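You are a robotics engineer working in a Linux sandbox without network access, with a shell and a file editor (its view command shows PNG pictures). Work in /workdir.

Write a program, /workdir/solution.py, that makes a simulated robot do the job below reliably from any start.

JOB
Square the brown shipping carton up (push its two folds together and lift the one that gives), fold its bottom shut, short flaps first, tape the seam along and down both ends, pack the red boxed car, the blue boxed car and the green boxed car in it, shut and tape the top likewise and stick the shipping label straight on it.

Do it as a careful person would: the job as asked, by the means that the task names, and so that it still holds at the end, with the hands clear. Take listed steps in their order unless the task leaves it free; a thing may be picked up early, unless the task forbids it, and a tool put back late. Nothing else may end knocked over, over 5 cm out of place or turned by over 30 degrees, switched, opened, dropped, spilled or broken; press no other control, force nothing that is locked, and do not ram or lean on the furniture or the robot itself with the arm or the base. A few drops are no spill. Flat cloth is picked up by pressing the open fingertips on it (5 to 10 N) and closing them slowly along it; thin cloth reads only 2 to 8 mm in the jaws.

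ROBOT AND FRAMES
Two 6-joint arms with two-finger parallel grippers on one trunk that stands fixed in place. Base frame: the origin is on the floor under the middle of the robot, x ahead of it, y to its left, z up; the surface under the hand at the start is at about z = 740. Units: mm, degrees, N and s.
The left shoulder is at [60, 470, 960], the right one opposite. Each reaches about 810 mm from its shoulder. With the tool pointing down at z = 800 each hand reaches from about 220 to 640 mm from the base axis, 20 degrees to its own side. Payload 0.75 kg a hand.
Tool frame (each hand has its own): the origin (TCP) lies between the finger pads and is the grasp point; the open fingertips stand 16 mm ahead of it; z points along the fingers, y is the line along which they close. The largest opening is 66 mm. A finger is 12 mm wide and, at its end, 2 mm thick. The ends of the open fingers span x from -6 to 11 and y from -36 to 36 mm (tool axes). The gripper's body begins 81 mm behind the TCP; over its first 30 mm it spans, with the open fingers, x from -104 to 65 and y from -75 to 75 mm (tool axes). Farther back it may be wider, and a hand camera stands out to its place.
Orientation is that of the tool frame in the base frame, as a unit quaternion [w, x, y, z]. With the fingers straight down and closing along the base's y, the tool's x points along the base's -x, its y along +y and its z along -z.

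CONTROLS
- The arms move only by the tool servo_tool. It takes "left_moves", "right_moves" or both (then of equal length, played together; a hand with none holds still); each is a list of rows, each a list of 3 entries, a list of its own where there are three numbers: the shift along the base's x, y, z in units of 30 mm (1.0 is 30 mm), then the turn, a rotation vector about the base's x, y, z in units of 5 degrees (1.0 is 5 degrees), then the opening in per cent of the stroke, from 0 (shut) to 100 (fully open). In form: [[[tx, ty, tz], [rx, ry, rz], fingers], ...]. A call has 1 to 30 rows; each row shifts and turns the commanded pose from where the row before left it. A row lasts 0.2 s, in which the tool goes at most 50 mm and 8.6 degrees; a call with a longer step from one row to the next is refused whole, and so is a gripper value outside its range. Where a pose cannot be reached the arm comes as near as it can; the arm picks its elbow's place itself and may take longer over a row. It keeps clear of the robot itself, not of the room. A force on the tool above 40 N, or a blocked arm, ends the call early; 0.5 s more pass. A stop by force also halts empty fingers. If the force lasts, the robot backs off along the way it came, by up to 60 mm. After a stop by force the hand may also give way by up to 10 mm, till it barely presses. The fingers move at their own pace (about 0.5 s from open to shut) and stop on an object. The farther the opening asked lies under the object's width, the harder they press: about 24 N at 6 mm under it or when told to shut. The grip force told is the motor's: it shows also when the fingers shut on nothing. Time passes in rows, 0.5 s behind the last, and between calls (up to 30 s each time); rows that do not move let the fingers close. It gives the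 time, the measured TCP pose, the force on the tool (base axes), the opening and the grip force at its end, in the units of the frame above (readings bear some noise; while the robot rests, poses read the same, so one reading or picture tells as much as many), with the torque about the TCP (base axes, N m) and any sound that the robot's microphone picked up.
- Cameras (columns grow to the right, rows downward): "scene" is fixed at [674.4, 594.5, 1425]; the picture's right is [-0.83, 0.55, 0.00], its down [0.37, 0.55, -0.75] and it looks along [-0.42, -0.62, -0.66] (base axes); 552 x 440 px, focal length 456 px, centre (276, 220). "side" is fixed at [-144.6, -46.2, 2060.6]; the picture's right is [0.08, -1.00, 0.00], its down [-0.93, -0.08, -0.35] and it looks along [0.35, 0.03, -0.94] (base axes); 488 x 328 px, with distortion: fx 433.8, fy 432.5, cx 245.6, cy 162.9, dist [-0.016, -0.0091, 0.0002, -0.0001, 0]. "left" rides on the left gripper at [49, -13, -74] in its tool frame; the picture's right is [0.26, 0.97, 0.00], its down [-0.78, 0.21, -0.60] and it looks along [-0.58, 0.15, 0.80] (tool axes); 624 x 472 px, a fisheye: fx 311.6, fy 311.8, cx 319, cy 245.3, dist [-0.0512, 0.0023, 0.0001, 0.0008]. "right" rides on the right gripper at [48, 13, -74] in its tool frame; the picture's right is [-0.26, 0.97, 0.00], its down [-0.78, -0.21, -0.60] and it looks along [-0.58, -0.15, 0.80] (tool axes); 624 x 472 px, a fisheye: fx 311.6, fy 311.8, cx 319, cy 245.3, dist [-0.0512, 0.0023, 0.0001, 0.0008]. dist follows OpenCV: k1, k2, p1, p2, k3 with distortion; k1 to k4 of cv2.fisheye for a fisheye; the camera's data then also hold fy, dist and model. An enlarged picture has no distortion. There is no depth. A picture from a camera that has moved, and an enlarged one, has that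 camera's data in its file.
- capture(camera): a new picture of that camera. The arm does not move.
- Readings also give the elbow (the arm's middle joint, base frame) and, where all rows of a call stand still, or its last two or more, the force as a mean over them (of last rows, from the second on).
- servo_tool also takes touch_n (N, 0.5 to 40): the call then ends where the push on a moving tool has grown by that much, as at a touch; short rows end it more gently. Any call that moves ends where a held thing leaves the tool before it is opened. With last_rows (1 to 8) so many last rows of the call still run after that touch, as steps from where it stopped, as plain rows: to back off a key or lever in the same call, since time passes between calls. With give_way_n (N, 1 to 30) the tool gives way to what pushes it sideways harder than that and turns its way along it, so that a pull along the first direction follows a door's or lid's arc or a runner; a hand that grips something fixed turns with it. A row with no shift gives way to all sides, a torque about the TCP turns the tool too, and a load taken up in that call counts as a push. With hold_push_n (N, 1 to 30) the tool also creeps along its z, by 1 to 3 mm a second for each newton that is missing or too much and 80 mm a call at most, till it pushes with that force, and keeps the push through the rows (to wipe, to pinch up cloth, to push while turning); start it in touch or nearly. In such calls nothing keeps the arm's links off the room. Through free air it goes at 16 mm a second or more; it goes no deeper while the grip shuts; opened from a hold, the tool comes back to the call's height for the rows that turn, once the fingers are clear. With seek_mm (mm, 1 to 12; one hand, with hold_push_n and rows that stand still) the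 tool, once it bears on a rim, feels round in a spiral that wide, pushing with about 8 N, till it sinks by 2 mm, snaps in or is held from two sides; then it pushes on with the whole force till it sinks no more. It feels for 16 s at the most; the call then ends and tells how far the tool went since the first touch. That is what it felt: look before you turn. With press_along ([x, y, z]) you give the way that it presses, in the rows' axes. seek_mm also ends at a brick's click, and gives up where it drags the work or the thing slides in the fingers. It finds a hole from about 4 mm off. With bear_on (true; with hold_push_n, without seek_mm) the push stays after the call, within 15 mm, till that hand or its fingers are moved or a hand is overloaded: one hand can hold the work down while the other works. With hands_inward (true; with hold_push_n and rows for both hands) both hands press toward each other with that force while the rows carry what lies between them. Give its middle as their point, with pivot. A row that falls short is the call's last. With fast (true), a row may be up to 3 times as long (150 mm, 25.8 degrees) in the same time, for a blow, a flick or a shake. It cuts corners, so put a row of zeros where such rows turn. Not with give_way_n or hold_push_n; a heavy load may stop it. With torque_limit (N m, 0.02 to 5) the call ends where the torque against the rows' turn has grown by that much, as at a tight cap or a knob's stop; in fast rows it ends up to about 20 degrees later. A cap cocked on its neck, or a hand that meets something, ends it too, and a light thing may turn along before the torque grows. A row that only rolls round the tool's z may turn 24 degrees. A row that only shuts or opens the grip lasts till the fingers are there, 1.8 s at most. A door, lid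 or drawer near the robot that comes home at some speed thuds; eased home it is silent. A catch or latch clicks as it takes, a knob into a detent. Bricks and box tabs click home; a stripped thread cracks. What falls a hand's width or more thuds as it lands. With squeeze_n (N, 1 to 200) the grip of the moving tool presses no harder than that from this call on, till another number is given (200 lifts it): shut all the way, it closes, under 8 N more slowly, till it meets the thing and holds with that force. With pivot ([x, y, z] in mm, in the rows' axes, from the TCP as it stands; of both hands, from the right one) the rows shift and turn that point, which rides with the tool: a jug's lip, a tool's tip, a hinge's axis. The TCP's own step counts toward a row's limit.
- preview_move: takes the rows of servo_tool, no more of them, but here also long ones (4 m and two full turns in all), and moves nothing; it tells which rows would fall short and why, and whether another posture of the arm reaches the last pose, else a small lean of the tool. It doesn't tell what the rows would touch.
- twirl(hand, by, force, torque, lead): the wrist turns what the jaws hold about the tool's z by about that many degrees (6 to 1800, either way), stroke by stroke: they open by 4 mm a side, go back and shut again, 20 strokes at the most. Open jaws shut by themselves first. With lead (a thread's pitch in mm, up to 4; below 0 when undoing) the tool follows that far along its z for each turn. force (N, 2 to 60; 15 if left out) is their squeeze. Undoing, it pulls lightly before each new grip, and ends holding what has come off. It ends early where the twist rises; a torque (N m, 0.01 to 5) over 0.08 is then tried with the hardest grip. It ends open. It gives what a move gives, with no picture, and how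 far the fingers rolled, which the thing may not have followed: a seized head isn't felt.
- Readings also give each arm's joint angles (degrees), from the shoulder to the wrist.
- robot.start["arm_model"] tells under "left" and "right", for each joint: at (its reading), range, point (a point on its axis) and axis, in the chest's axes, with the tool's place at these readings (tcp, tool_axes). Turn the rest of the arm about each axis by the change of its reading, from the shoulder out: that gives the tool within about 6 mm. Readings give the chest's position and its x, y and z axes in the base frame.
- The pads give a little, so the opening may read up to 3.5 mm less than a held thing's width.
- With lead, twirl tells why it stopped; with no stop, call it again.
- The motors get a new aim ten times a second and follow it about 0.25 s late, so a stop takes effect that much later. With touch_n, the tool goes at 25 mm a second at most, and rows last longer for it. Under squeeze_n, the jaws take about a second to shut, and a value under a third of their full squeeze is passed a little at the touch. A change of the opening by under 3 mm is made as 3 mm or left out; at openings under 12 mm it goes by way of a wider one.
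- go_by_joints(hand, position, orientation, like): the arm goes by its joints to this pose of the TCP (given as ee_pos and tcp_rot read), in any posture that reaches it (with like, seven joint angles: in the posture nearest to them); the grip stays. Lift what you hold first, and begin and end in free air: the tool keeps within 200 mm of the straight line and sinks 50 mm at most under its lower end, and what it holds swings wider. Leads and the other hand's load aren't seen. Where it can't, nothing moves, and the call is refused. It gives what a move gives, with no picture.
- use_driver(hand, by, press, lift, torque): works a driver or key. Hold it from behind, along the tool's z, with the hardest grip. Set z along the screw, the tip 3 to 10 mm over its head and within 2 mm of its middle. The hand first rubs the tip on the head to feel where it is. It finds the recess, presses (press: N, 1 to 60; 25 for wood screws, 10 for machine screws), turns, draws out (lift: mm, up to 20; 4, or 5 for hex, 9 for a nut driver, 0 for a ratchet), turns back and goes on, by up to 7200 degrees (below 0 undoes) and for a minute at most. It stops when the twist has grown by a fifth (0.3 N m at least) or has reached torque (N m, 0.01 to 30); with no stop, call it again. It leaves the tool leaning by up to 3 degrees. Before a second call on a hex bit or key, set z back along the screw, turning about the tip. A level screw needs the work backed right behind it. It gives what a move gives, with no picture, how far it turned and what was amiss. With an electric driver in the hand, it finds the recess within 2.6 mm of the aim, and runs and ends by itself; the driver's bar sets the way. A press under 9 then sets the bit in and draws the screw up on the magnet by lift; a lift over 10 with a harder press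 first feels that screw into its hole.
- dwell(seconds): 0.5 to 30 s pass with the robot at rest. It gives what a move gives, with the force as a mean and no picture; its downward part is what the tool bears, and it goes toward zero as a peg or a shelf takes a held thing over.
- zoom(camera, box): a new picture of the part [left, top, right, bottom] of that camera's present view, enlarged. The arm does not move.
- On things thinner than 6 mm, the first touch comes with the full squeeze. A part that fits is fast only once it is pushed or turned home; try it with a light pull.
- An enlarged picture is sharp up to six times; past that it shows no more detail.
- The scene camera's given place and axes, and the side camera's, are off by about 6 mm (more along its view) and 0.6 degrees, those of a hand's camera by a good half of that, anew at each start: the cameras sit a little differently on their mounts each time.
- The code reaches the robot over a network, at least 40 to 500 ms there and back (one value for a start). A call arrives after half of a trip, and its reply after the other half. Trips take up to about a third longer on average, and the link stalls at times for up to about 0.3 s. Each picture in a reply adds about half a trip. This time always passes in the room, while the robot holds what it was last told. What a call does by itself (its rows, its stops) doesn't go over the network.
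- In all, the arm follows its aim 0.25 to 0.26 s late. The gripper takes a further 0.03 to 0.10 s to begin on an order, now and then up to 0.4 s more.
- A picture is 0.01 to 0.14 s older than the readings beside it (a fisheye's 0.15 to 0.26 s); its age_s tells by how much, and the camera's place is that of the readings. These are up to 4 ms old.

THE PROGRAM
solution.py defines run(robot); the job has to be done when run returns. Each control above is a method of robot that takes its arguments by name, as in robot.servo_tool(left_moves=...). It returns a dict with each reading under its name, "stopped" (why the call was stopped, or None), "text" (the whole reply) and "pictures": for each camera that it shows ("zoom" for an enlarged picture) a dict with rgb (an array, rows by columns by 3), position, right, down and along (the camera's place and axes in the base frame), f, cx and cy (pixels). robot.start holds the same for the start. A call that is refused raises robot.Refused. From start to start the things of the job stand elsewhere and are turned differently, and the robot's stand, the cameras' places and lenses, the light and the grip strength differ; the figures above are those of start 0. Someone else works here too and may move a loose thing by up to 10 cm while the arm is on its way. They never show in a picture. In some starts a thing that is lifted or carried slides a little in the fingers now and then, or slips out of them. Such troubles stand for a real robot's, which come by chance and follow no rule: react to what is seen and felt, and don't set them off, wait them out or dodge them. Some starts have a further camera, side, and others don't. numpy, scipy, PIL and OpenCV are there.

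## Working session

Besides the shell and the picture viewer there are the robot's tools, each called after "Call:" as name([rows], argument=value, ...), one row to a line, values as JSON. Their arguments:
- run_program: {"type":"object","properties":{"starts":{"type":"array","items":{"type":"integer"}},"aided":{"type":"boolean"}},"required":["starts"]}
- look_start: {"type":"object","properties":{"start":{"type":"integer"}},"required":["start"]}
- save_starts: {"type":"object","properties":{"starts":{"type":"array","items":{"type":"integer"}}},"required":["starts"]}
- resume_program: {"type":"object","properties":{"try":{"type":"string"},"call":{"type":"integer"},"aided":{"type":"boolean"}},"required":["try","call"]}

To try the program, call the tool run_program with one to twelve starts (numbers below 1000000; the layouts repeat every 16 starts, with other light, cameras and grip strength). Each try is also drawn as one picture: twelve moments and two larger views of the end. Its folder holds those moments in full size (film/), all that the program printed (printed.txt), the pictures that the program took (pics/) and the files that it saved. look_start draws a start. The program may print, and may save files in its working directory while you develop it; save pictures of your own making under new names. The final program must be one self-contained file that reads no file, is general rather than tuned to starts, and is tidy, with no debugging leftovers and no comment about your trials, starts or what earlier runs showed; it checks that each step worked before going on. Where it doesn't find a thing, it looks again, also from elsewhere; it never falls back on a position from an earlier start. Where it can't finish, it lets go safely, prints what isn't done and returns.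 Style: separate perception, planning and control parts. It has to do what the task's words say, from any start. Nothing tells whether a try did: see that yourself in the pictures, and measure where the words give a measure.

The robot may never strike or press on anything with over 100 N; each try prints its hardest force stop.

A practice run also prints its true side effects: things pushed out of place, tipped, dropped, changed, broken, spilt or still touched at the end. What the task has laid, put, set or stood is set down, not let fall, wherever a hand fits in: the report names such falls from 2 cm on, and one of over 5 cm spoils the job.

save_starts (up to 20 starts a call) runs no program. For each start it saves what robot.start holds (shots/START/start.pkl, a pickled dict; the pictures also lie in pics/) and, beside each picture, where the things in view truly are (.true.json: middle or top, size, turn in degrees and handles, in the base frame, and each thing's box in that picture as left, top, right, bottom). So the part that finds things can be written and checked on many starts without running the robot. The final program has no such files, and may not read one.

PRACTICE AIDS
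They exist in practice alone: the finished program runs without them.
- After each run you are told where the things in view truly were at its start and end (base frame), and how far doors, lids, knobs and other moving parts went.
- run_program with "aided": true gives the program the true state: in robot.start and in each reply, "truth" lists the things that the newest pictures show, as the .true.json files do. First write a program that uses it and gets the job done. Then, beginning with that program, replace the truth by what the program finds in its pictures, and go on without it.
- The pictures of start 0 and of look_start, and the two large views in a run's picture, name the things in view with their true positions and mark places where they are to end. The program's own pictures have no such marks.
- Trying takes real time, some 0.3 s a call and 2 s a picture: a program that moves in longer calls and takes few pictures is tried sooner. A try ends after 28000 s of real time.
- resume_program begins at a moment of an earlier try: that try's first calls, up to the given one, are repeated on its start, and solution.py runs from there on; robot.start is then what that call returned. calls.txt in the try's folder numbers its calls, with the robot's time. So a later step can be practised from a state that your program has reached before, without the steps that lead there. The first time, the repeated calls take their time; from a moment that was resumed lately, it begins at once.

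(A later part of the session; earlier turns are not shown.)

```bash
cd /workdir; cat src/k_ctrl.py src/m_look.py
```

```text
# ---------------------------------------------------------------- control

ROW_SECONDS = 0.2
STROKE = 66.0
NOTHING = np.zeros((0, 4))


class Trouble(Exception):
    """A step did not come off."""


class Arm:
    """One arm: where it truly is (pose), where it is meant to be (aim) and what it was told (sent).

    Its joints sag under gravity and stick within a dead band, so orders lead the aim by both."""

    SAG = vec(0.13, 0.143, 0.167, 0.58, 0.58, 0.58)
    GIVE = vec(0.68, 0.2, 0.19, 1.15, 0.45, 1.5)
    STICK = vec(0.14, 0.28, 0.26, 0.15, 0.15, 0.15)
    STICK_UNDER_LOAD = vec(0, 0.06, 0.03, 0.1, 0.1, 0.1)

    def __init__(self, side):
        self.side = side
        self.errors = ArmErrors(side)
        self.sent = None
        self.grip = STROKE
        self.hold()

    def read(self, reply):
        key = self.side + "_"
        self.reading = Pose(reply[key + "ee_pos"], from_quat(reply[key + "tcp_rot"]))
        self.joints = np.array(reply[key + "joint angles"], float)[[0, 1, 3, 4, 5, 6]]
        self.force = np.array(reply.get(key + "mean force", reply[key + "ft_force"]), float)
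        self.opening = float(reply[key + "opening"])
        if self.sent is None:
            self.give_in()

    @property
    def pose(self):
        return self.errors.tool(self.joints) @ arm_chain(self.side, self.joints)[2].inv() @ self.reading

    @property
    def tip(self):
        return self.pose.at(self.nose)

    def lag(self):
        """From where the nose is to where it is meant to be."""
        return self.aim.at(self.nose) - self.tip

    def hand(self, opening=None):
        """Balls that make up the hand and what it holds."""
        opening = max(self.grip, self.opening) if opening is None else opening
        return np.concatenate([hand_balls(self.side, opening), self.burden])

    def hold(self, balls=NOTHING, load=None, nose=TIP_MIDDLE):
        """Note what the hand holds: its balls, its mass and middle, and the point that does the pushing."""
        self.burden, self.load, self.nose = balls, load, nose

    def balls(self):
        return arm_balls(self.side, self.posture, self.errors, self.hand())

    def give_in(self):
        """Take the present place as the aim, as the robot does after a stop."""
        self.sent, self.aim, self.posture = self.reading, self.pose, self.joints
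        self.lean, self.trim, self.push = np.zeros(6), np.zeros(6), np.zeros(3)

    def recalibrate(self, errors):
        self.errors, self.aim = errors, errors.tool(self.posture)

    def order(self, aim, push):
        """Take on a new aim and a force to push with there; returns the pose to ask for."""
        joints = self.errors.joints(aim, self.posture)
        if joints is None:
            raise Trouble(f"the {self.side} arm cannot reach {aim.p.round()}")
        own, lever = own_weight(self.side, joints), levers(self.side, joints, self.nose)
        borne = -lever @ push
        if self.load:
            borne += levers(self.side, joints, self.load[1])[:, 2] * -9.81 * self.load[0]
        bracing = self.GIVE * (lever @ (push - self.push))
        self.lean = np.clip(self.lean + (joints - self.posture + bracing) / 0.1, -1, 1)
        self.trim = self.trim * np.exp(-np.abs(joints - self.posture).max() / 25)
        self.aim, self.posture, self.push = aim, joints, push
        stick = self.STICK + self.STICK_UNDER_LOAD * np.abs(own + borne)
        return arm_chain(self.side, joints + self.lean * stick - self.SAG * own - self.GIVE * borne + self.trim)[2]

    def compliance(self):
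        """How far (mm) the nose gives for each newton, as a matrix."""
        lever = levers(self.side, self.posture, self.nose)
        return lever.T @ (np.radians(self.GIVE)[:, None] * lever) * 1000

    def felt(self):
        """The force with which the nose pushes, from how the joints are deflected."""
        miss = self.posture - self.errors.joints(self.pose, self.posture)
        doubt = self.STICK + self.STICK_UNDER_LOAD * np.abs(own_weight(self.side, self.posture))
        bends = levers(self.side, self.posture, self.nose) * (self.GIVE / doubt)[:, None]
        return self.push + np.linalg.solve(bends.T @ bends + np.eye(3) / 400, bends.T @ (miss / doubt))

    def row(self, aim, push):
        """The row of servo_tool that heads for an aim."""
        order = self.order(aim, push)
        shift, spun = order.p - self.sent.p, to_rotvec(order.R @ self.sent.R.T)
        shift *= min(1.0, 49.0 / max(np.linalg.norm(shift), 1e-9))
        spun *= min(1.0, 8.5 / max(np.linalg.norm(spun), 1e-9))
        self.sent = moved_camera(self.sent, np.append(shift, spun))
        return [np.round(shift / 30, 6).tolist(), np.round(spun / 5, 6).tolist(), self.grip / STROKE * 100]

    def correct(self):
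        """Lead each joint further toward its aim by what it now falls short."""
        miss = np.clip(self.posture - self.errors.joints(self.pose, self.posture), -2, 2)
        astray = np.abs(miss) > 0.08
        self.trim = self.trim + np.where(astray & (self.lean * np.sign(miss) > 0.5), miss, 0)
        self.lean = np.where(astray, np.sign(miss), self.lean)


class Rig:
    """The robot's controls, in terms of true poses."""

    def __init__(self, robot):
        self.robot = robot
        self.arms = {side: Arm(side) for side in SIDES}
        self.left, self.right = self.arms["left"], self.arms["right"]
        self.table_tints = {}
        self.things = {}
        self.sounds = ""
        self.note(robot.start)

    def note(self, reply):
        self.sounds += "".join(line for line in reply.get("text", "").splitlines() if line.startswith("heard"))
        for arm in self.arms.values():
            arm.read(reply)
        return reply

    def steps(self, paths, speed, spin):
        """One aim per row for each hand, through its waypoints, the hands keeping step."""
        aims = {side: [self.arms[side].aim] for side in paths}
        for leg in range(max(len(path) for path in paths.values())):
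            ends = {side: path[min(leg, len(path) - 1)] for side, path in paths.items()}
            gaps = [aims[side][-1].gap(end) for side, end in ends.items()]
            count = max(1, int(np.ceil(max(max(mm / speed, deg / spin) for mm, deg in gaps) / ROW_SECONDS)))
            for side, end in ends.items():
                start = aims[side][-1]
                aims[side] += [start.toward(end, (k + 1) / count) for k in range(count)]
        return {side: poses[1:] for side, poses in aims.items()}

    def move(self, paths=None, grips=None, pushes=None, speed=180.0, spin=35.0, rest=0, **options):
        """Straight moves through waypoints, openings in mm, pushes in N; returns why they were stopped, or None."""
        paths = {side: [path] if isinstance(path, Pose) else list(path) for side, path in (paths or {}).items()}
        for side, grip in (grips or {}).items():
            self.arms[side].grip = float(np.clip(grip, 0, STROKE))
            paths.setdefault(side, [self.arms[side].aim])
        for side in pushes or {}:
            paths.setdefault(side, [self.arms[side].aim] * 3)
        return self.play(self.steps(paths, speed, spin), rest, pushes, **options)

    def play(self, aims, rest=0, pushes=None, **options):
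        """Send one row for each aim; each hand's push changes evenly on the way."""
        plans = {}
        for side, poses in aims.items():
            now = self.arms[side].push
            plan = list(zip(poses, np.linspace(now, (pushes or {}).get(side, now), len(poses) + 1)[1:]))
            plans[side] = plan + plan[-1:] * rest
        for first in range(0, len(next(iter(plans.values()))), 30):
            rows = {side + "_moves": [self.arms[side].row(aim, push) for aim, push in plan[first:first + 30]]
                    for side, plan in plans.items()}
            stopped = self.note(self.robot.servo_tool(**rows, **options))["stopped"]
            if stopped:
                for side in aims:
                    self.arms[side].give_in()
                return stopped
        return None

    def perform(self, steps, lag=30.0):
        """Run steps one by one; a stop, or a hand that stays far behind its aim, is trouble."""
        for step in steps:
            stopped = self.move(step.hands, pushes=step.pushes, speed=step.speed, spin=22, rest=1)
            if stopped:
                raise Trouble(stopped)
            if any(np.linalg.norm(self.arms[side].lag()) > lag for side in step.hands):
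                raise Trouble("a hand strayed from its way")

    def grip(self, side, opening):
        """Work the fingers; returns the opening that they come to."""
        self.move(grips={side: opening}, rest=3)
        return self.arms[side].opening

    def dwell(self, seconds):
        self.note(self.robot.dwell(seconds=seconds))

    def settle(self, *sides, within=1.5):
        """Trim out what is left between aim and place, in free air."""
        for _ in range(3):
            astray = [arm for arm in map(self.arms.get, sides) if max(arm.aim.gap(arm.pose)) > within]
            if not astray:
                return
            for arm in astray:
                arm.correct()
            self.play({arm.side: [arm.aim] for arm in astray}, rest=1)

    def back_off(self, *sides, by=45.0):
        """End all pushing and draw hands back, against their fingers' direction and a little upward."""
        self.move({side: self.arms[side].pose for side in sides}, pushes={side: np.zeros(3) for side in sides}, rest=1)
        ways = {side: [arm.aim.shifted(by * way) for way in (0.4 * EZ - arm.aim.z, 0.7 * EZ - 0.4 * arm.aim.z, EZ)
                       if self.room(side).follow([arm.aim.shifted(by * way)], arm.posture)]
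                for side, arm in self.arms.items() if side in sides}
        if any(ways.values()):
            self.move({side: way[0] for side, way in ways.items() if way}, speed=70, rest=1)

    def room(self, side, without=(), hand=None, alone=False):
        """What an arm has to keep clear of, leaving out the things whose names begin as given."""
        arm, other = self.arms[side], self.arms[SIDES[side == "left"]]
        boxes = {name: box for name, box in {**FIXTURES, **self.things}.items() if not name.startswith(tuple(without))}
        return Room(side, arm.errors, arm.hand() if hand is None else hand, boxes, None if alone else other.balls())

    def best_posture(self, side, poses, without=(), hand=None):
        return self.room(side, without, hand, alone=True).best_posture(poses, self.arms[side].posture)

    def ease(self, steps, grips, without=("carton",)):
        """The room (mm) that each hand, empty and so far open, has on these steps."""
        for side, grip in grips.items():
            yield self.best_posture(side, track(steps, side), without, hand_balls(side, grip))[1]

    def clearance(self, boxes, without):
        """The least distance from these blocks to other things."""
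        return self.room("left", ("table", *without)).block_gaps(np.concatenate([box.balls(26) for box in boxes])).min()

    def begin(self, steps, grips, without=("carton",), pace=1.0):
        """Bring each hand to the start of the steps, in the posture from which it follows them best."""
        postures = {side: self.best_posture(side, track(steps, side), without, self.arms[side].hand(grip))[0]
                    for side, grip in grips.items()}
        if any(posture is None for posture in postures.values()):
            raise Trouble("it is out of reach")
        for number, side in enumerate(grips):
            if number == 0:
                self.make_way(side, postures[side])
            self.go(side, postures[side], grips[side], pace)
        self.settle(*grips)

    def make_way(self, side, posture):
        """Park the other arm if it is idle and stands where this one is to go."""
        other = self.arms[SIDES[side == "left"]]
        if not other.push.any() and not len(other.burden) and self.room(side).gaps(posture)[-1] < 45:
            self.park(other.side)

    def park(self, *sides):
        for side in sides:
            self.go(side, rest_joints(side))

    def go(self, side, posture, grip=None, pace=1.0):
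        """Take an arm round all known things to a posture."""
        arm = self.arms[side]
        if np.abs(posture - arm.posture).max() < 0.05 and grip in (None, arm.grip):
            return
        route = self.room(side, hand=arm.hand(max(grip or 0, arm.grip, arm.opening))).route(arm.posture, posture)
        if route is None:
            raise Trouble(f"the {side} arm finds no way")
        arm.grip = arm.grip if grip is None else grip
        stopped = self.travel(side, route, pace)
        if not stopped and np.linalg.norm(arm.lag()) > 20:
            stopped = self.swing(side, posture)
        if stopped:
            raise Trouble(f"the {side} arm was stopped on its way: {stopped}")

    def travel(self, side, route, pace=1.0):
        """Move by the joints through postures; where the wrist is nearly straight, rows won't do."""
        arm, postures = self.arms[side], []
        arm.trim = np.zeros(6)
        route = [arm.posture] + list(np.reshape(route, (-1, 6)))
        for a, b in zip(route, route[1:]):
            probes = [arm.errors.tool(q) for q in np.linspace(a, b, 9)]
            mm, deg = 8 * np.max([p.gap(q) for p, q in zip(probes, probes[1:])], axis=0)
            count = int(max(mm / 215, deg / 38, np.abs(b - a).max() / 46) / pace / ROW_SECONDS) + 1
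            postures += list(np.linspace(a, b, count + 1)[1:])
        while postures:
            bent = [q[4] * np.sign(arm.posture[4]) > WRIST_BENT for q in postures]
            count = bent.index(False) if False in bent else len(bent)
            rows, postures = [arm.errors.tool(q) for q in postures[:count]], postures[count:]
            stopped = rows and self.play({side: rows}, 0 if postures else 2, {side: np.zeros(3)})
            if postures and not stopped:
                beyond = [k for k, q in enumerate(postures) if abs(q[4]) > WRIST_BENT] or [len(postures) - 1]
                for count in beyond[:9:2]:
                    stopped = self.swing(side, postures[count])
                    if stopped != "refused":
                        break
                postures = postures[min(count + 1, len(postures) - 1):] if abs(arm.posture[4]) > WRIST_BENT else []
            if stopped:
                return stopped
        return None

    def swing(self, side, joints):
        """Go to a posture by the joints."""
        arm, pose = self.arms[side], arm_chain(side, joints)[2]
        try:
            stopped = self.note(self.robot.go_by_joints(
                hand=side, position=pose.p.tolist(), orientation=to_quat(pose.R),
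                like=np.insert(joints, 2, 0.0).tolist()))["stopped"]
        except self.robot.Refused:
            return "refused"
        arm.give_in()
        if not stopped:
            arm.sent, arm.aim, arm.posture = pose, arm.errors.tool(joints), joints
        return stopped

    def view(self, camera, picture):
        """A picture with the camera's true pose, its colour cast and what the robot itself hides of it."""
        view = View(picture)
        view.camera = camera
        if camera in self.arms:
            arm = self.arms[camera]
            view.joints = nearest_joints(camera, arm.reading, arm.joints)
            view.mount = arm.reading.inv() @ view.pose
            view.pose = arm.errors.camera(view)
        view = view.without(np.concatenate([arm_balls(side, arm.joints, arm.errors, hand_balls(side, arm.opening))
                                            for side, arm in self.arms.items()]))
        if camera not in self.table_tints:
            self.table_tints[camera] = table_tint(view)
        view.table_tint = self.table_tints[camera]
        return view

    def look(self, camera):
        return self.view(camera, self.robot.capture(camera=camera)["pictures"][camera])


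# ---------------------------------------------------------------- looking: what stands where

Thing = namedtuple("Thing", "shape height yaws side distance boxes")
CARS = {f"{colour} car": colour for colour in ("red", "blue", "green")}
THINGS = {"gun": Thing(GUN, TABLE, range(0, 360, 8), "right", 280, gun_boxes),
          "feeder": Thing(FEEDER, LABEL_HEIGHT, range(-160, -19, 8), "right", 200, feeder_boxes),
          **{name: Thing(car_shape(colour), TABLE + CAR[2] / 2, range(0, 180, 10), "left", 200, car_boxes)
             for name, colour in CARS.items()}}
SURE = 0.42


def within(a, b, mm, degrees):
    return bool(np.all(np.less(a.gap(b), (mm, degrees))))


class Watch:
    """Keeps track of the things on the table by looking at them, and tells the rig what is in its way."""

    def __init__(self, rig):
        self.rig = rig
        self.places = {}
        self.flat = self.carton = self.former = None
        self.skew = 0.0
        start = [rig.view(camera, picture) for camera, picture in rig.robot.start["pictures"].items()]
        self.fixed = [view.camera for view in start if view.camera not in SIDES]
        self.views = start

    def note(self, name, frame, boxes=None):
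        self.places[name] = frame
        self.rig.things.update({f"{name} {part}": box for part, box in (boxes or THINGS[name].boxes)(frame).items()})

    def forget(self, name):
        self.rig.things = {key: box for key, box in self.rig.things.items() if not key.startswith(name)}

    def look_from(self, side, target, distance, elevation=60.0, unlike=(), toward=None):
        """A picture of a target by a hand's camera, from another bearing than the pictures in unlike; [] if none."""
        rig, bearings = self.rig, [yaw_of(view.pose.p - target) for view in unlike]
        posture = view_posture(rig.room(side), rig.arms[side].posture, target, distance, elevation, bearings, toward)
        if posture is None:
            return []
        rig.go(side, posture)
        return [rig.look(side)]

    def overview(self):
        """Pictures of the whole table, by the fixed cameras and by each empty hand from high up."""
        views = []
        for side, arm in self.rig.arms.items():
            if not len(arm.burden):
                for across in (60, 330):
                    views += self.look_from(side, vec(450, -across * SIDE[side], TABLE), 380, 70)
                self.rig.park(side)
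        return views + [self.rig.look(camera) for camera in self.fixed]

    def survey(self):
        """Find the flat carton, calibrate both arms on it, and spot all other things."""
        rig = self.rig
        for side in SIDES:
            rig.swing(side, rest_joints(side))
        for attempt in range(3):
            self.views = (self.overview() if attempt else self.views) + [rig.look(camera) for camera in self.fixed]
            self.note_flat(spot(self.views, FLAT_CARTON, TABLE, range(-135, -44, 5)))
            if self.calibrate():
                break
        else:
            raise Trouble("the flat carton is not found")
        self.views += self.overview()
        self.note("leaflet", find_leaflet(self.views[-6:]).frame, leaflet_boxes)
        for name in THINGS:
            self.note(name, self.spot(name, self.views))

    def spot(self, name, views, near=None):
        """Roughly where a thing is; the gun's handle is as red as a car."""
        thing, gun = THINGS[name], self.places.get("gun")
        taken = [gun.at(x, 0, 0) for x in (-130, -60, 34)] if name == "red car" else []
        return spot(views, thing.shape, thing.height, thing.yaws, near, taken)

    def calibrate(self):
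        """Sight the flat carton from many postures; true if enough of the sightings agree."""
        rig, flat, shots = self.rig, self.flat, []
        errors = {side: ArmErrors(side) for side in SIDES}
        for side, arm in rig.arms.items():
            known = len(shots)
            for posture in survey_postures(side, flat, 9):
                rig.travel(side, posture)
                view = rig.look(side)
                self.views.append(view)
                sighting = sight_flat_carton(view, flat, 45 if len(shots) < known + 3 else 25)
                if sighting:
                    shots.append((side, view.joints, view.mount, sighting))
                    if len(shots) <= known + 3:
                        flat, errors, _ = calibrate_arms(shots, flat, errors)
                        arm.recalibrate(errors[side])
            rig.travel(side, rest_joints(side))
        if not shots:
            return False
        flat, errors, misfits = calibrate_arms(shots, flat, errors)
        agreeing = [shot[0] for shot, misfit in zip(shots, misfits) if misfit < 6]
        if min(map(agreeing.count, SIDES)) < 6:
            errors = {side: ArmErrors(side) for side in SIDES}
        for side, arm in rig.arms.items():
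            arm.recalibrate(errors[side])
        for view in self.views:
            if view.camera in SIDES:
                view.pose = errors[view.camera].camera(view)
        self.note_flat(flat)
        return min(map(agreeing.count, SIDES)) >= 6

    def note_flat(self, flat):
        self.flat, self.carton = flat, None
        self.rig.things["carton"] = flat_box(flat)

    def flat_stayed(self, sides):
        """Whether the flat carton lies where it did, as the hands see it from where they are."""
        fit = fit_on_table([self.rig.look(side) for side in sides], FLAT_CARTON, self.flat)
        return fit.agreement > SURE and within(fit.frame, self.flat, 9, 3)

    def find_flat(self):
        """Find the flat carton anew; true if it is there."""
        middle, views = self.flat.at(SHORT / 2, 0, 0), []
        for side in SIDES * 2:
            views += self.look_from(side, middle, 340, 75, views)
            self.rig.park(side)
            rough = fit_on_table(views, FLAT_CARTON, spot(views, FLAT_CARTON, TABLE, range(-135, -44, 5)))
            sightings = [(sight_flat_carton(view, rough.frame, 12), view.pose) for view in views]
            sightings = [pair for pair in sightings if pair[0]]
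            if len(sightings) >= 2:
                self.note_flat(place_flat_carton(sightings, rough.frame))
                return True
            middle = rough.frame.at(SHORT / 2, 0, 0) if rough.agreement > SURE else middle
        return False

    def find(self, name):
        """Look at a thing from close by; where it isn't seen, search for it, from elsewhere too."""
        thing, views = THINGS[name], []
        for attempt in range(6):
            place = self.places[name]
            if attempt == 3:
                views, place = [], self.spot(name, self.overview())
            views += self.look_from(thing.side, place.p, thing.distance * (1 + 0.25 * len(views)), 62, views)
            fit = fit_on_table(views, thing.shape, place)
            if fit.agreement < SURE + 0.1 and views:
                rough = self.spot(name, views, place.p)
                fit = max(fit, fit_on_table(views, thing.shape, rough), key=lambda each: each.agreement)
            if fit.agreement > SURE:
                self.note(name, fit.frame)
                if within(fit.frame, place, 40, 180):
                    return fit.frame
        raise Trouble(f"the {name} is not found")

    def stayed(self, name):
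        """Whether a thing lies about where it did, as the hand that is about to take it sees it."""
        thing, place = THINGS[name], self.places[name]
        fit = fit_on_table([self.rig.look(thing.side)], thing.shape, place, (6, 6, 4))
        if fit.agreement < SURE - 0.1 or not within(fit.frame, place, 8, 6):
            return False
        self.note(name, place.toward(fit.frame, 0.6))
        return True

    def in_hand(self, side, shape, held, pivot, spread, views):
        """A thing's frame in the tool's, as pictures show it; None if they don't."""
        tool = self.rig.arms[side].pose
        fit = fit_held(views, shape, tool @ held, pivot, spread)
        return tool.inv() @ fit.frame if fit.agreement > SURE - 0.1 else None

    def expect(self, carton):
        """Note what the carton should be like after a step."""
        self.former, self.carton = self.carton, carton
        self.rig.things["carton"] = carton_box(carton)

    def see_carton(self):
        """Look at the carton from two sides, and from more where that leaves doubt."""
        guesses, views = [self.carton], []
        if self.former and not within(self.former.rim, self.carton.rim, 20, 10):
            guesses.append(self.former)
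        sides = [side for side, arm in self.rig.arms.items() if not len(arm.burden)]
        for _ in range(3):
            for side in (sides * 2)[:2]:
                views += self.look_from(side, self.carton.rim.at(0, 0, -30), 340, 52, views)
            for guess in guesses:
                carton, self.skew, agreement = fit_carton(views, guess)
                if agreement > SURE + 0.1:
                    self.expect(carton)
                    self.former, self.views = None, views
                    return
        raise Trouble("the carton is not found as expected")

    def carton_moved(self):
        """Look at the carton anew; true if it no longer stands where it did."""
        before = self.carton
        self.see_carton()
        return not within(self.carton.rim, before.rim, 8, 3)

    def carton_stayed(self, views):
        """Whether the carton stands where it did, by pictures from the hands that are about to touch it."""
        rim, depth, flaps = self.carton
        burdens = np.concatenate([placed(arm.pose, arm.burden) for arm in self.rig.arms.values()])
        fit = fit_on_table([view.without(burdens) for view in views], carton_shape(depth, flaps), rim)
        return fit.agreement > SURE - 0.1 and within(fit.frame, rim, 14, 6)

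    def taped(self):
        """Whether tape shows along the seam and down the end at which it was torn off."""
        for points, outward in tape_patches(self.carton.rim):
            middle = points.mean(0)
            if not facing_views(self.views, middle, outward):
                self.views += self.look_from("left", middle, 250, 45, toward=yaw_of(outward))
            if mean_vote(facing_views(self.views, middle, outward), "tape", points) < -0.1:
                return False
        return True

    def in_carton(self, name):
        """Whether a car shows through the carton's opening."""
        rim = self.carton.rim
        views = self.look_from("left", rim.at(0, 0, -50), 300, 85)
        opening = rim.at(lattice(range(-95, 96, 5), range(-68, 69, 4), [0]))
        return bool(views) and mean_vote(views, CARS[name], opening) > -0.94

    def label_lies(self, seat):
        """Whether the label is seen on its seat, and straight."""
        views = []
        for _ in range(2):
            views += self.look_from("left", seat.p, 250, 70, views)
            fit = fit_on_table(views, LABEL, seat)
            if fit.agreement > SURE - 0.1 and within(fit.frame, seat, 25, 8):
                return True
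        return False
```

```bash
cd /workdir; cat src/a_geom.py src/f_space.py src/g_post.py
```

```text
from collections import namedtuple
from copy import copy
from functools import partial
from itertools import product

import numpy as np
import cv2
from scipy.spatial.transform import Rotation
from scipy.optimize import least_squares, minimize
from scipy.spatial.distance import cdist
from scipy import ndimage

# ---------------------------------------------------------------- geometry

EX, EY, EZ = np.eye(3)


def vec(*values):
    return np.array(values, float)


def lattice(*axes):
    return np.array(list(product(*axes)), float)


def unit(v):
    v = np.asarray(v, float)
    return v / np.linalg.norm(v)


def turn(axis, degrees):
    return Rotation.from_rotvec(unit(axis) * np.radians(degrees)).as_matrix()


def from_rotvec(degrees):
    return Rotation.from_rotvec(np.radians(degrees)).as_matrix()


def to_rotvec(R):
    return np.degrees(Rotation.from_matrix(R).as_rotvec())


def from_quat(q):
    return Rotation.from_quat([q[1], q[2], q[3], q[0]]).as_matrix()


def to_quat(R):
    x, y, z, w = Rotation.from_matrix(R).as_quat()
    return [float(w), float(x), float(y), float(z)]


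def wrap(degrees, period=360.0):
    return (degrees + period / 2) % period - period / 2


def heading(degrees):
    a = np.radians(degrees)
    return vec(np.cos(a), np.sin(a), 0.0)


def yaw_of(v):
    return float(np.degrees(np.arctan2(v[1], v[0])))


def axes_zy(z, y):
    """Tool axes with the fingers along z, closing as nearly as possible along y."""
    z = unit(z)
    x = unit(np.cross(y, z))
    return np.column_stack([x, np.cross(z, x), z])


def axes_zx(z, x):
    """Tool axes with the fingers along z and the camera side as nearly as possible along x."""
    return axes_zy(z, np.cross(z, x))


class Pose:
    """A rigid frame: origin p (mm) and axes R."""

    def __init__(self, p=(0, 0, 0), R=None):
        self.p = np.array(p, float)
        self.R = np.eye(3) if R is None else np.array(R, float)

    def __matmul__(self, other):
        return Pose(self.p + self.R @ other.p, self.R @ other.R)

    def inv(self):
        return Pose(-self.R.T @ self.p, self.R.T)

    def at(self, *local):
        """Base coordinates of a point, or of an array of points, given in this frame."""
        local = np.asarray(local[0] if len(local) == 1 else local, float)
        return local @ self.R.T + self.p

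    def local(self, points):
        return (np.asarray(points, float) - self.p) @ self.R

    def shifted(self, *by):
        return Pose(self.p + np.asarray(by[0] if len(by) == 1 else by, float), self.R)

    def advanced(self, mm):
        return self.shifted(self.z * mm)

    def turned(self, axis, degrees, about=None):
        about = self.p if about is None else np.asarray(about, float)
        R = turn(axis, degrees)
        return Pose(about + R @ (self.p - about), R @ self.R)

    def toward(self, other, share):
        return Pose(self.p + share * (other.p - self.p),
                    from_rotvec(share * to_rotvec(other.R @ self.R.T)) @ self.R)

    def gap(self, other):
        """Distance (mm) and angle (degrees) to another pose."""
        return (float(np.linalg.norm(other.p - self.p)),
                float(np.linalg.norm(to_rotvec(other.R @ self.R.T))))

    x = property(lambda self: self.R[:, 0])
    y = property(lambda self: self.R[:, 1])
    z = property(lambda self: self.R[:, 2])


# ---------------------------------------------------------------- arm kinematics

SIDES = ("left", "right")
SIDE = {"left": -1.0, "right": 1.0}
UPPER_ARM, UPPER_BEND, FOREARM, HAND = 305.9, 11.31, 300.0, 199.7
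WRIST_BENT = 9.0
JOINT_LOW = vec(-175, -104, 2, -175, -105, -175)
JOINT_HIGH = vec(175, 70, 178, 175, 126, 175)


def shoulder(side):
    return vec(60, -470 * SIDE[side], 960)


def rot_y(degrees):
    c, s = np.cos(np.radians(degrees)), np.sin(np.radians(degrees))
    return np.array([[c, 0, s], [0, 1, 0], [-s, 0, c]])


def rot_z(degrees):
    c, s = np.cos(np.radians(degrees)), np.sin(np.radians(degrees))
    return np.array([[c, -s, 0], [s, c, 0], [0, 0, 1]])


def arm_chain(side, q):
    """Elbow, wrist and tool pose for six joint angles."""
    s = SIDE[side]
    base = rot_z(s * q[0])
    elbow = shoulder(side) + base @ rot_y(q[1] + UPPER_BEND)[:, 2] * UPPER_ARM
    fore = base @ rot_y(q[1] + q[2])
    wrist = elbow + fore[:, 2] * FOREARM
    R = fore @ rot_z(s * q[3]) @ rot_y(q[4]) @ rot_z(s * q[5])
    return elbow, wrist, Pose(wrist + R[:, 2] * HAND, R)


def arm_solutions(side, pose):
    """Both wrist postures that give a tool pose, joint limits aside; none beyond the reach."""
    s = SIDE[side]
    w = pose.p - pose.z * HAND - shoulder(side)
    reach = np.linalg.norm(w)
    cos_bend = (reach ** 2 - UPPER_ARM ** 2 - FOREARM ** 2) / (2 * UPPER_ARM * FOREARM)
    if abs(cos_bend) >= 1:
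        return []
    bend = np.arccos(cos_bend)
    lean = np.arctan2(np.hypot(w[0], w[1]), w[2]) - np.arctan2(
        FOREARM * np.sin(bend), UPPER_ARM + FOREARM * np.cos(bend))
    q0, q1, q2 = yaw_of(w), np.degrees(lean) - UPPER_BEND, np.degrees(bend) + UPPER_BEND
    M = (rot_z(q0) @ rot_y(q1 + q2)).T @ pose.R
    q4 = np.degrees(np.arccos(np.clip(M[2, 2], -1, 1)))
    q3 = np.degrees(np.arctan2(M[1, 2], M[0, 2]))
    q5 = np.degrees(np.arctan2(M[2, 1], -M[2, 0]))
    return [vec(s * q0, q1, q2, s * q3, q4, s * q5),
            vec(s * q0, q1, q2, wrap(s * q3 + 180), -q4, wrap(s * q5 + 180))]


def joint_axes(side, q):
    """Each joint's axis and a point on it; also the tool's pose."""
    elbow, wrist, tool = arm_chain(side, q)
    s, root = SIDE[side], shoulder(side)
    base = rot_z(s * q[0])
    fore = base @ rot_y(q[1] + q[2])
    axes = np.array([s * EZ, base[:, 1], base[:, 1], s * fore[:, 2], fore @ rot_z(s * q[3])[:, 1], s * tool.z])
    return axes, np.array([root, root, elbow, wrist, wrist, wrist]), tool


def levers(side, q, point):
    """Torque on each joint (N m) for each newton along x, y and z at a point of the tool."""
    axes, pivots, tool = joint_axes(side, q)
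    return np.cross(axes, tool.at(point) - pivots) / 1000


def own_weight(side, q):
    """What the arm's weight puts on each joint (N m)."""
    axes, pivots, tool = joint_axes(side, q)
    root, elbow, wrist = pivots[1:4]
    masses = [(0.8, root + 0.7 * (elbow - root), 1), (0.75, elbow + 0.6 * (wrist - elbow), 2),
              (0.75, tool.at(-8, 0, -115), 5)]
    return sum(np.cross(axes, centre - pivots)[:, 2] * -9.81 * kg * (np.arange(6) <= last)
               for kg, centre, last in masses) / 1000


def joint_margin(q):
    return float(min((q - JOINT_LOW).min(), (JOINT_HIGH - q).min()))


def nearest_joints(side, pose, joints):
    solutions = arm_solutions(side, pose)
    if not solutions:
        return None
    return min(solutions, key=lambda q: np.abs(wrap(q - joints)).sum())


def nudge(values):
    """A small rigid motion from three shifts (mm) and three turns (degrees)."""
    return Pose(values[:3], from_rotvec(values[3:6]))


class ArmErrors:
    """How an arm truly differs from its readings: joint zeros, camera mount and foot."""

    SPREAD = vec(1.5, .5, .5, 2, 3, 2.5, 3, 3, 3, .35, .35, .35, 3, 3, 2, .25, .25)

    def __init__(self, side, values=None):
        self.side = side
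        self.values = np.zeros(len(self.SPREAD)) if values is None else np.array(values)
        self.zeros = self.values[:6]
        self.mount = nudge(self.values[6:12])
        foot = Pose(shoulder(side))
        self.foot = foot @ nudge(np.append(self.values[12:], 0.0)) @ foot.inv()

    def tool(self, joints):
        """The true tool pose at these joint readings."""
        return self.foot @ arm_chain(self.side, joints + self.zeros)[2]

    def camera(self, view):
        """The true pose of the hand's camera when it took a picture."""
        return self.tool(view.joints) @ view.mount @ self.mount

    def solutions(self, pose):
        """The joint readings at which the tool truly has this pose."""
        return [wrap(q - self.zeros) for q in arm_solutions(self.side, self.foot.inv() @ pose)]

    def joints(self, pose, near):
        solutions = self.solutions(pose)
        return min(solutions, key=lambda q: np.abs(wrap(q - near)).sum()) if solutions else None


# ---------------------------------------------------------------- planning: room and routes

class Box:
    """A block about the origin of a frame."""

    def __init__(self, frame, size):
        self.frame, self.half = frame, np.asarray(size, float) / 2

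    @classmethod
    def between(cls, frame, low, high):
        return cls(frame @ Pose(np.add(low, high) / 2), np.subtract(high, low))

    def balls(self, spacing=22.0):
        """Balls (x, y, z, radius) that fill the block."""
        radius = min(self.half.min(), spacing * 0.7)
        axes = [np.linspace(-h, h, int(np.ceil(2 * h / spacing)) + 1) for h in self.half - radius]
        points = self.frame.at(np.stack(np.meshgrid(*axes), -1).reshape(-1, 3))
        return np.column_stack([points, np.full(len(points), radius)])


FIXTURES = {"table": Box.between(Pose(), (150, -1500, 600), (1500, 1500, TABLE)),
            "robot": Box.between(Pose(), (-400, -700, 700), (172, 700, 846)),
            "table left": Box.between(Pose(), (150, 620, 700), (1500, 1500, TABLE + 60)),
            "table right": Box.between(Pose(), (150, -1500, 700), (1500, -560, TABLE + 60))}


def hand_balls(side, opening):
    """Balls (x, y, z, radius) that make up a hand, in its tool's frame."""
    finger = [(0, 1.2, 15.5, 1.5), (7, 1.2, 15.5, 1.5), (-1, 3, 8, 3.3), (7, 3, 8, 3.3), (-4, 6, -3, 6), (7, 6, -3, 6),
              (-7, 10, -17, 9), (7, 10, -17, 9), (-10, 15, -34, 12), (9, 15, -34, 12), (-15, 18, -56, 13),
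              (16, 18, -56, 13)]
    balls = [(x, s * (opening / 2 + y), z, r) for x, y, z, r in finger for s in (-1, 1)]
    balls += [(x, y, -86, 18) for x in (-15, 8) for y in np.linspace(-60, 60, 7)]
    balls += [(-52, 0, -110, 20), (-72, 0, -100, 24), (-84, 0, -108, 24), (28, 10 * SIDE[side], -84, 10),
              (48.5, 13 * SIDE[side], -74, 14)]
    return np.array(balls + [(0, 0, z, 35) for z in (-120, -147, -174, -198)], float)


def placed(pose, balls):
    return np.column_stack([pose.at(balls[:, :3]), balls[:, 3]])


def arm_balls(side, joints, errors, hand):
    """Balls that make up an arm with its hand, in the base frame."""
    elbow, wrist, tool = arm_chain(side, joints + errors.zeros)
    links = np.concatenate([np.linspace(wrist, elbow, 9)[1:], np.linspace(elbow, shoulder(side), 6)[1:3]])
    return np.concatenate([placed(tool, hand), np.column_stack([links, np.full(len(links), 36.0)])])


class Room:
    """What one arm has to keep clear of: blocks, and the balls of the other arm."""

    def __init__(self, side, errors, hand, boxes, balls=None):
        self.side, self.errors, self.hand, self.balls = side, errors, hand, balls
        self.boxes, self.names = boxes, list(boxes)
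        self.axes = np.array([box.frame.R for box in boxes.values()])
        self.middles = np.array([box.frame.p for box in boxes.values()])[:, None]
        self.halves = np.array([box.half for box in boxes.values()])[:, None]

    def block_gaps(self, balls):
        beyond = np.abs((balls[:, :3] - self.middles) @ self.axes) - self.halves
        outside = np.sqrt((np.maximum(beyond, 0) ** 2).sum(-1)) + np.minimum(beyond.max(-1), 0)
        return (outside - balls[:, 3]).min(1)

    def gaps(self, joints):
        """The least distance to each block and, last, to the other arm."""
        own, other = arm_balls(self.side, joints, self.errors, self.hand), np.inf
        if self.balls is not None:
            other = (cdist(own[:, :3], self.balls[:, :3]) - own[:, 3:] - self.balls[:, 3]).min()
        return np.append(self.block_gaps(own), other)

    def follow(self, poses, joints):
        """The postures along a row of tool poses; None where a joint's end or the straight wrist is met."""
        postures = []
        for pose in poses:
            following = self.errors.joints(pose, joints)
            if (following is None or joint_margin(following) < 3 or following[2] < 22 or abs(following[4]) < WRIST_BENT
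                    or np.abs(following - joints).max() > 45):
                return None
            postures.append(following)
            joints = following
        return postures

    def best_posture(self, poses, present):
        """The posture at the first of these poses from which the arm follows them best, and the room it then has."""
        poses = [a.toward(b, share) for a, b in zip(poses, poses[1:] + poses[-1:])
                 for share in np.arange(0, 1, 1 / np.ceil(max(np.divide(a.gap(b), (40, 15))) + 1e-6))]
        best = (None, -np.inf)
        for first in self.errors.solutions(poses[0]):
            postures = self.follow(poses, first)
            if postures:
                score = min(min(self.gaps(q).min(), 2 * joint_margin(q), q[2] - 20, 2 * abs(q[4]) - 10, 30)
                            for q in postures)
                score -= np.abs(first - present).sum() / 200 + 10 * (first[4] < 0)
                best = max(best, (first, score), key=lambda pair: pair[1])
        return best

    def route(self, start, goal, margin=28.0):
        """Postures that lead from start to goal, as far from all things as margin or the two ends; else None."""
        ends = [(q, self.gaps(q)) for q in (start, goal)]
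        reach = vec(9, 9, 7, 4, 4.5, 2.5)

        def free(q):
            needed = np.min([np.maximum(gaps - 1.5, -8) + 0.2 * max(0, np.linalg.norm((q - end) * reach) - 25)
                             for end, gaps in ends], axis=0)
            return q[2] > 21 and (self.gaps(q) >= np.minimum(margin, needed)).all()

        def joined(a, b):
            count = int(np.linalg.norm((b - a) * reach) / 20) + 2
            shares = np.linspace(0, 1, count)[1:]
            return all(free(a + share * (b - a)) for share in np.append(shares[count // 2::4], shares))

        return [goal] if joined(start, goal) else self.shortened(self.searched(start, goal, joined, reach), joined)

    def exits(self, joints):
        """Postures straight above and behind the tool."""
        tool = self.errors.tool(joints)
        found = [self.errors.joints(tool.shifted(way * mm), joints)
                 for mm in (60, 130) for way in (EZ, -tool.z, unit(EZ - tool.z))]
        return [q for q in found if q is not None and joint_margin(q) > 2 and q[4] * joints[4] > 0]

    def searched(self, start, goal, joined, reach):
        """Grow a tree of postures from either end till they meet."""
        trees = [[[end]] + [[end, q] for q in self.exits(end) if joined(end, q)] for end in (start, goal)]
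        for out, home in product(*trees):
            if joined(out[-1], home[-1]):
                return out + home[::-1]
        chance = np.random.default_rng(1)
        low = np.maximum(np.minimum(start, goal) - vec(35, 45, 45, 60, 50, 50), JOINT_LOW + vec(3, 3, 22, 3, 3, 3))
        high = np.minimum(np.maximum(start, goal) + vec(20, 15, 30, 60, 50, 50), JOINT_HIGH - vec(3, 3, 20, 3, 3, 3))

        def nearest(tree, q):
            return tree[int(np.linalg.norm((np.array([branch[-1] for branch in tree]) - q) * reach, axis=1).argmin())]

        for attempt in range(1500):
            grown, other = trees[attempt % 2], trees[1 - attempt % 2]
            toward = chance.uniform(low, high)
            branch = nearest(grown, toward)
            step = toward - branch[-1]
            q = branch[-1] + step * min(1, chance.uniform(40, 260) / np.linalg.norm(step * reach))
            if joined(branch[-1], q):
                grown.append(branch + [q])
                meeting = nearest(other, q)
                if joined(q, meeting[-1]):
                    return (grown[-1] + meeting[::-1])[::-1 if attempt % 2 else 1]
        return None

    @staticmethod
    def shortened(path, joined):
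        if path is None:
            return None
        at, kept = 0, []
        while at < len(path) - 1:
            at = next((k for k in range(len(path) - 1, at + 1, -1) if joined(path[at], path[k])), at + 1)
            kept.append(path[at])
        return kept


# ---------------------------------------------------------------- planning: postures

DOWN = rot_y(180)
HAND_CORNERS = np.array([(x, y, z) for x in (-104, 65) for y in (-75, 75) for z in (-81, -140)]
                        + [(0, y, 16) for y in (-36, 36)], float)


def rest_joints(side):
    """A posture out of the way, high over the arm's own side."""
    pose = Pose((300, -430 * SIDE[side], 1040), rot_z(15 * SIDE[side]) @ DOWN)
    return arm_solutions(side, pose)[0]


def looking_poses(side, target, elevation, distance, bearing, above=12.0):
    """Tool poses, rolled all round, whose camera sees a target from one direction, above the picture's middle."""
    eye = target + distance * turn(heading(bearing - 90), elevation) @ heading(bearing)
    along = unit(target - eye)
    for roll in range(0, 360, 30):
        right = unit(np.cross(heading(roll) + 0.01 * EZ, along))
        pose = Pose(eye, np.column_stack([right, np.cross(along, right), along])) @ hand_camera(side).inv()
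        yield pose.turned(pose.y, -above, about=eye)


def view_posture(room, present, target, distance, elevation, unlike, toward):
    """A posture near the present one that sees a target about as asked: not from some bearings, if may be from one."""
    found = []
    for rise, stretch in ((0, 1.0), (-12, 1.0), (15, 1.0), (0, 1.25), (-20, 1.25), (20, 1.25)):
        for direction in range(0, 360, 20):
            cost = 2 * abs(rise) + 150 * (stretch - 1) + sum(4 * max(0, 60 - abs(wrap(direction - b))) for b in unlike)
            cost += 0 if toward is None else 3 * abs(wrap(direction - toward))
            for pose in looking_poses(room.side, target, elevation + rise, distance * stretch, direction, 18.0):
                found += [(cost + np.abs(q - present) @ vec(.5, .5, .5, .5, .3, .3) + 100 * (q[4] * present[4] < 0), q)
                          for q in room.errors.solutions(pose)
                          if joint_margin(q) > 10 and abs(q[3]) < 110 and q[4] > 15 and q[2] > 40]
    return next((q for _, q in sorted(found, key=lambda pair: pair[0]) if room.gaps(q).min() > 30), None)


def survey_postures(side, carton, count):
    """Postures, as unlike as may be, from which a hand's camera sees the whole flat carton."""
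    middle = carton.at(SHORT / 2, 0, 10)
    found = []
    for bearing in range(0, 360, 30):
        for elevation, distance in ((85, 290), (62, 290), (42, 330), (65, 380)):
            for pose in looking_poses(side, middle, elevation, distance, bearing):
                corners = pose.at(HAND_CORNERS)
                if (corners[:, 2].min() < TABLE + 140 or carton.local(corners)[:, 1].max() > 170
                        or corners[:, 0].max() > max(580, middle[0] + 150)):
                    continue
                found += [q for q in arm_solutions(side, pose)
                          if joint_margin(q) > 12 and abs(q[3]) < 80 and abs(q[4]) > 15 and q[2] > 40]
    found = np.array(found)
    scaled = found * vec(2, 1.5, 1, 1, 1, 0.5)
    chosen = [int(np.abs(found[:, 3:] - vec(0, 70, 0)).sum(1).argmin())]
    while len(chosen) < count:
        chosen.append(int(np.linalg.norm(scaled[:, None] - scaled[chosen], axis=2).min(1).argmax()))
    tour = chosen[:1]
    while len(tour) < count:
        tour.append(min(set(chosen) - set(tour), key=lambda k: np.abs(found[k] - found[tour[-1]]).max()))
    return found[tour]
```

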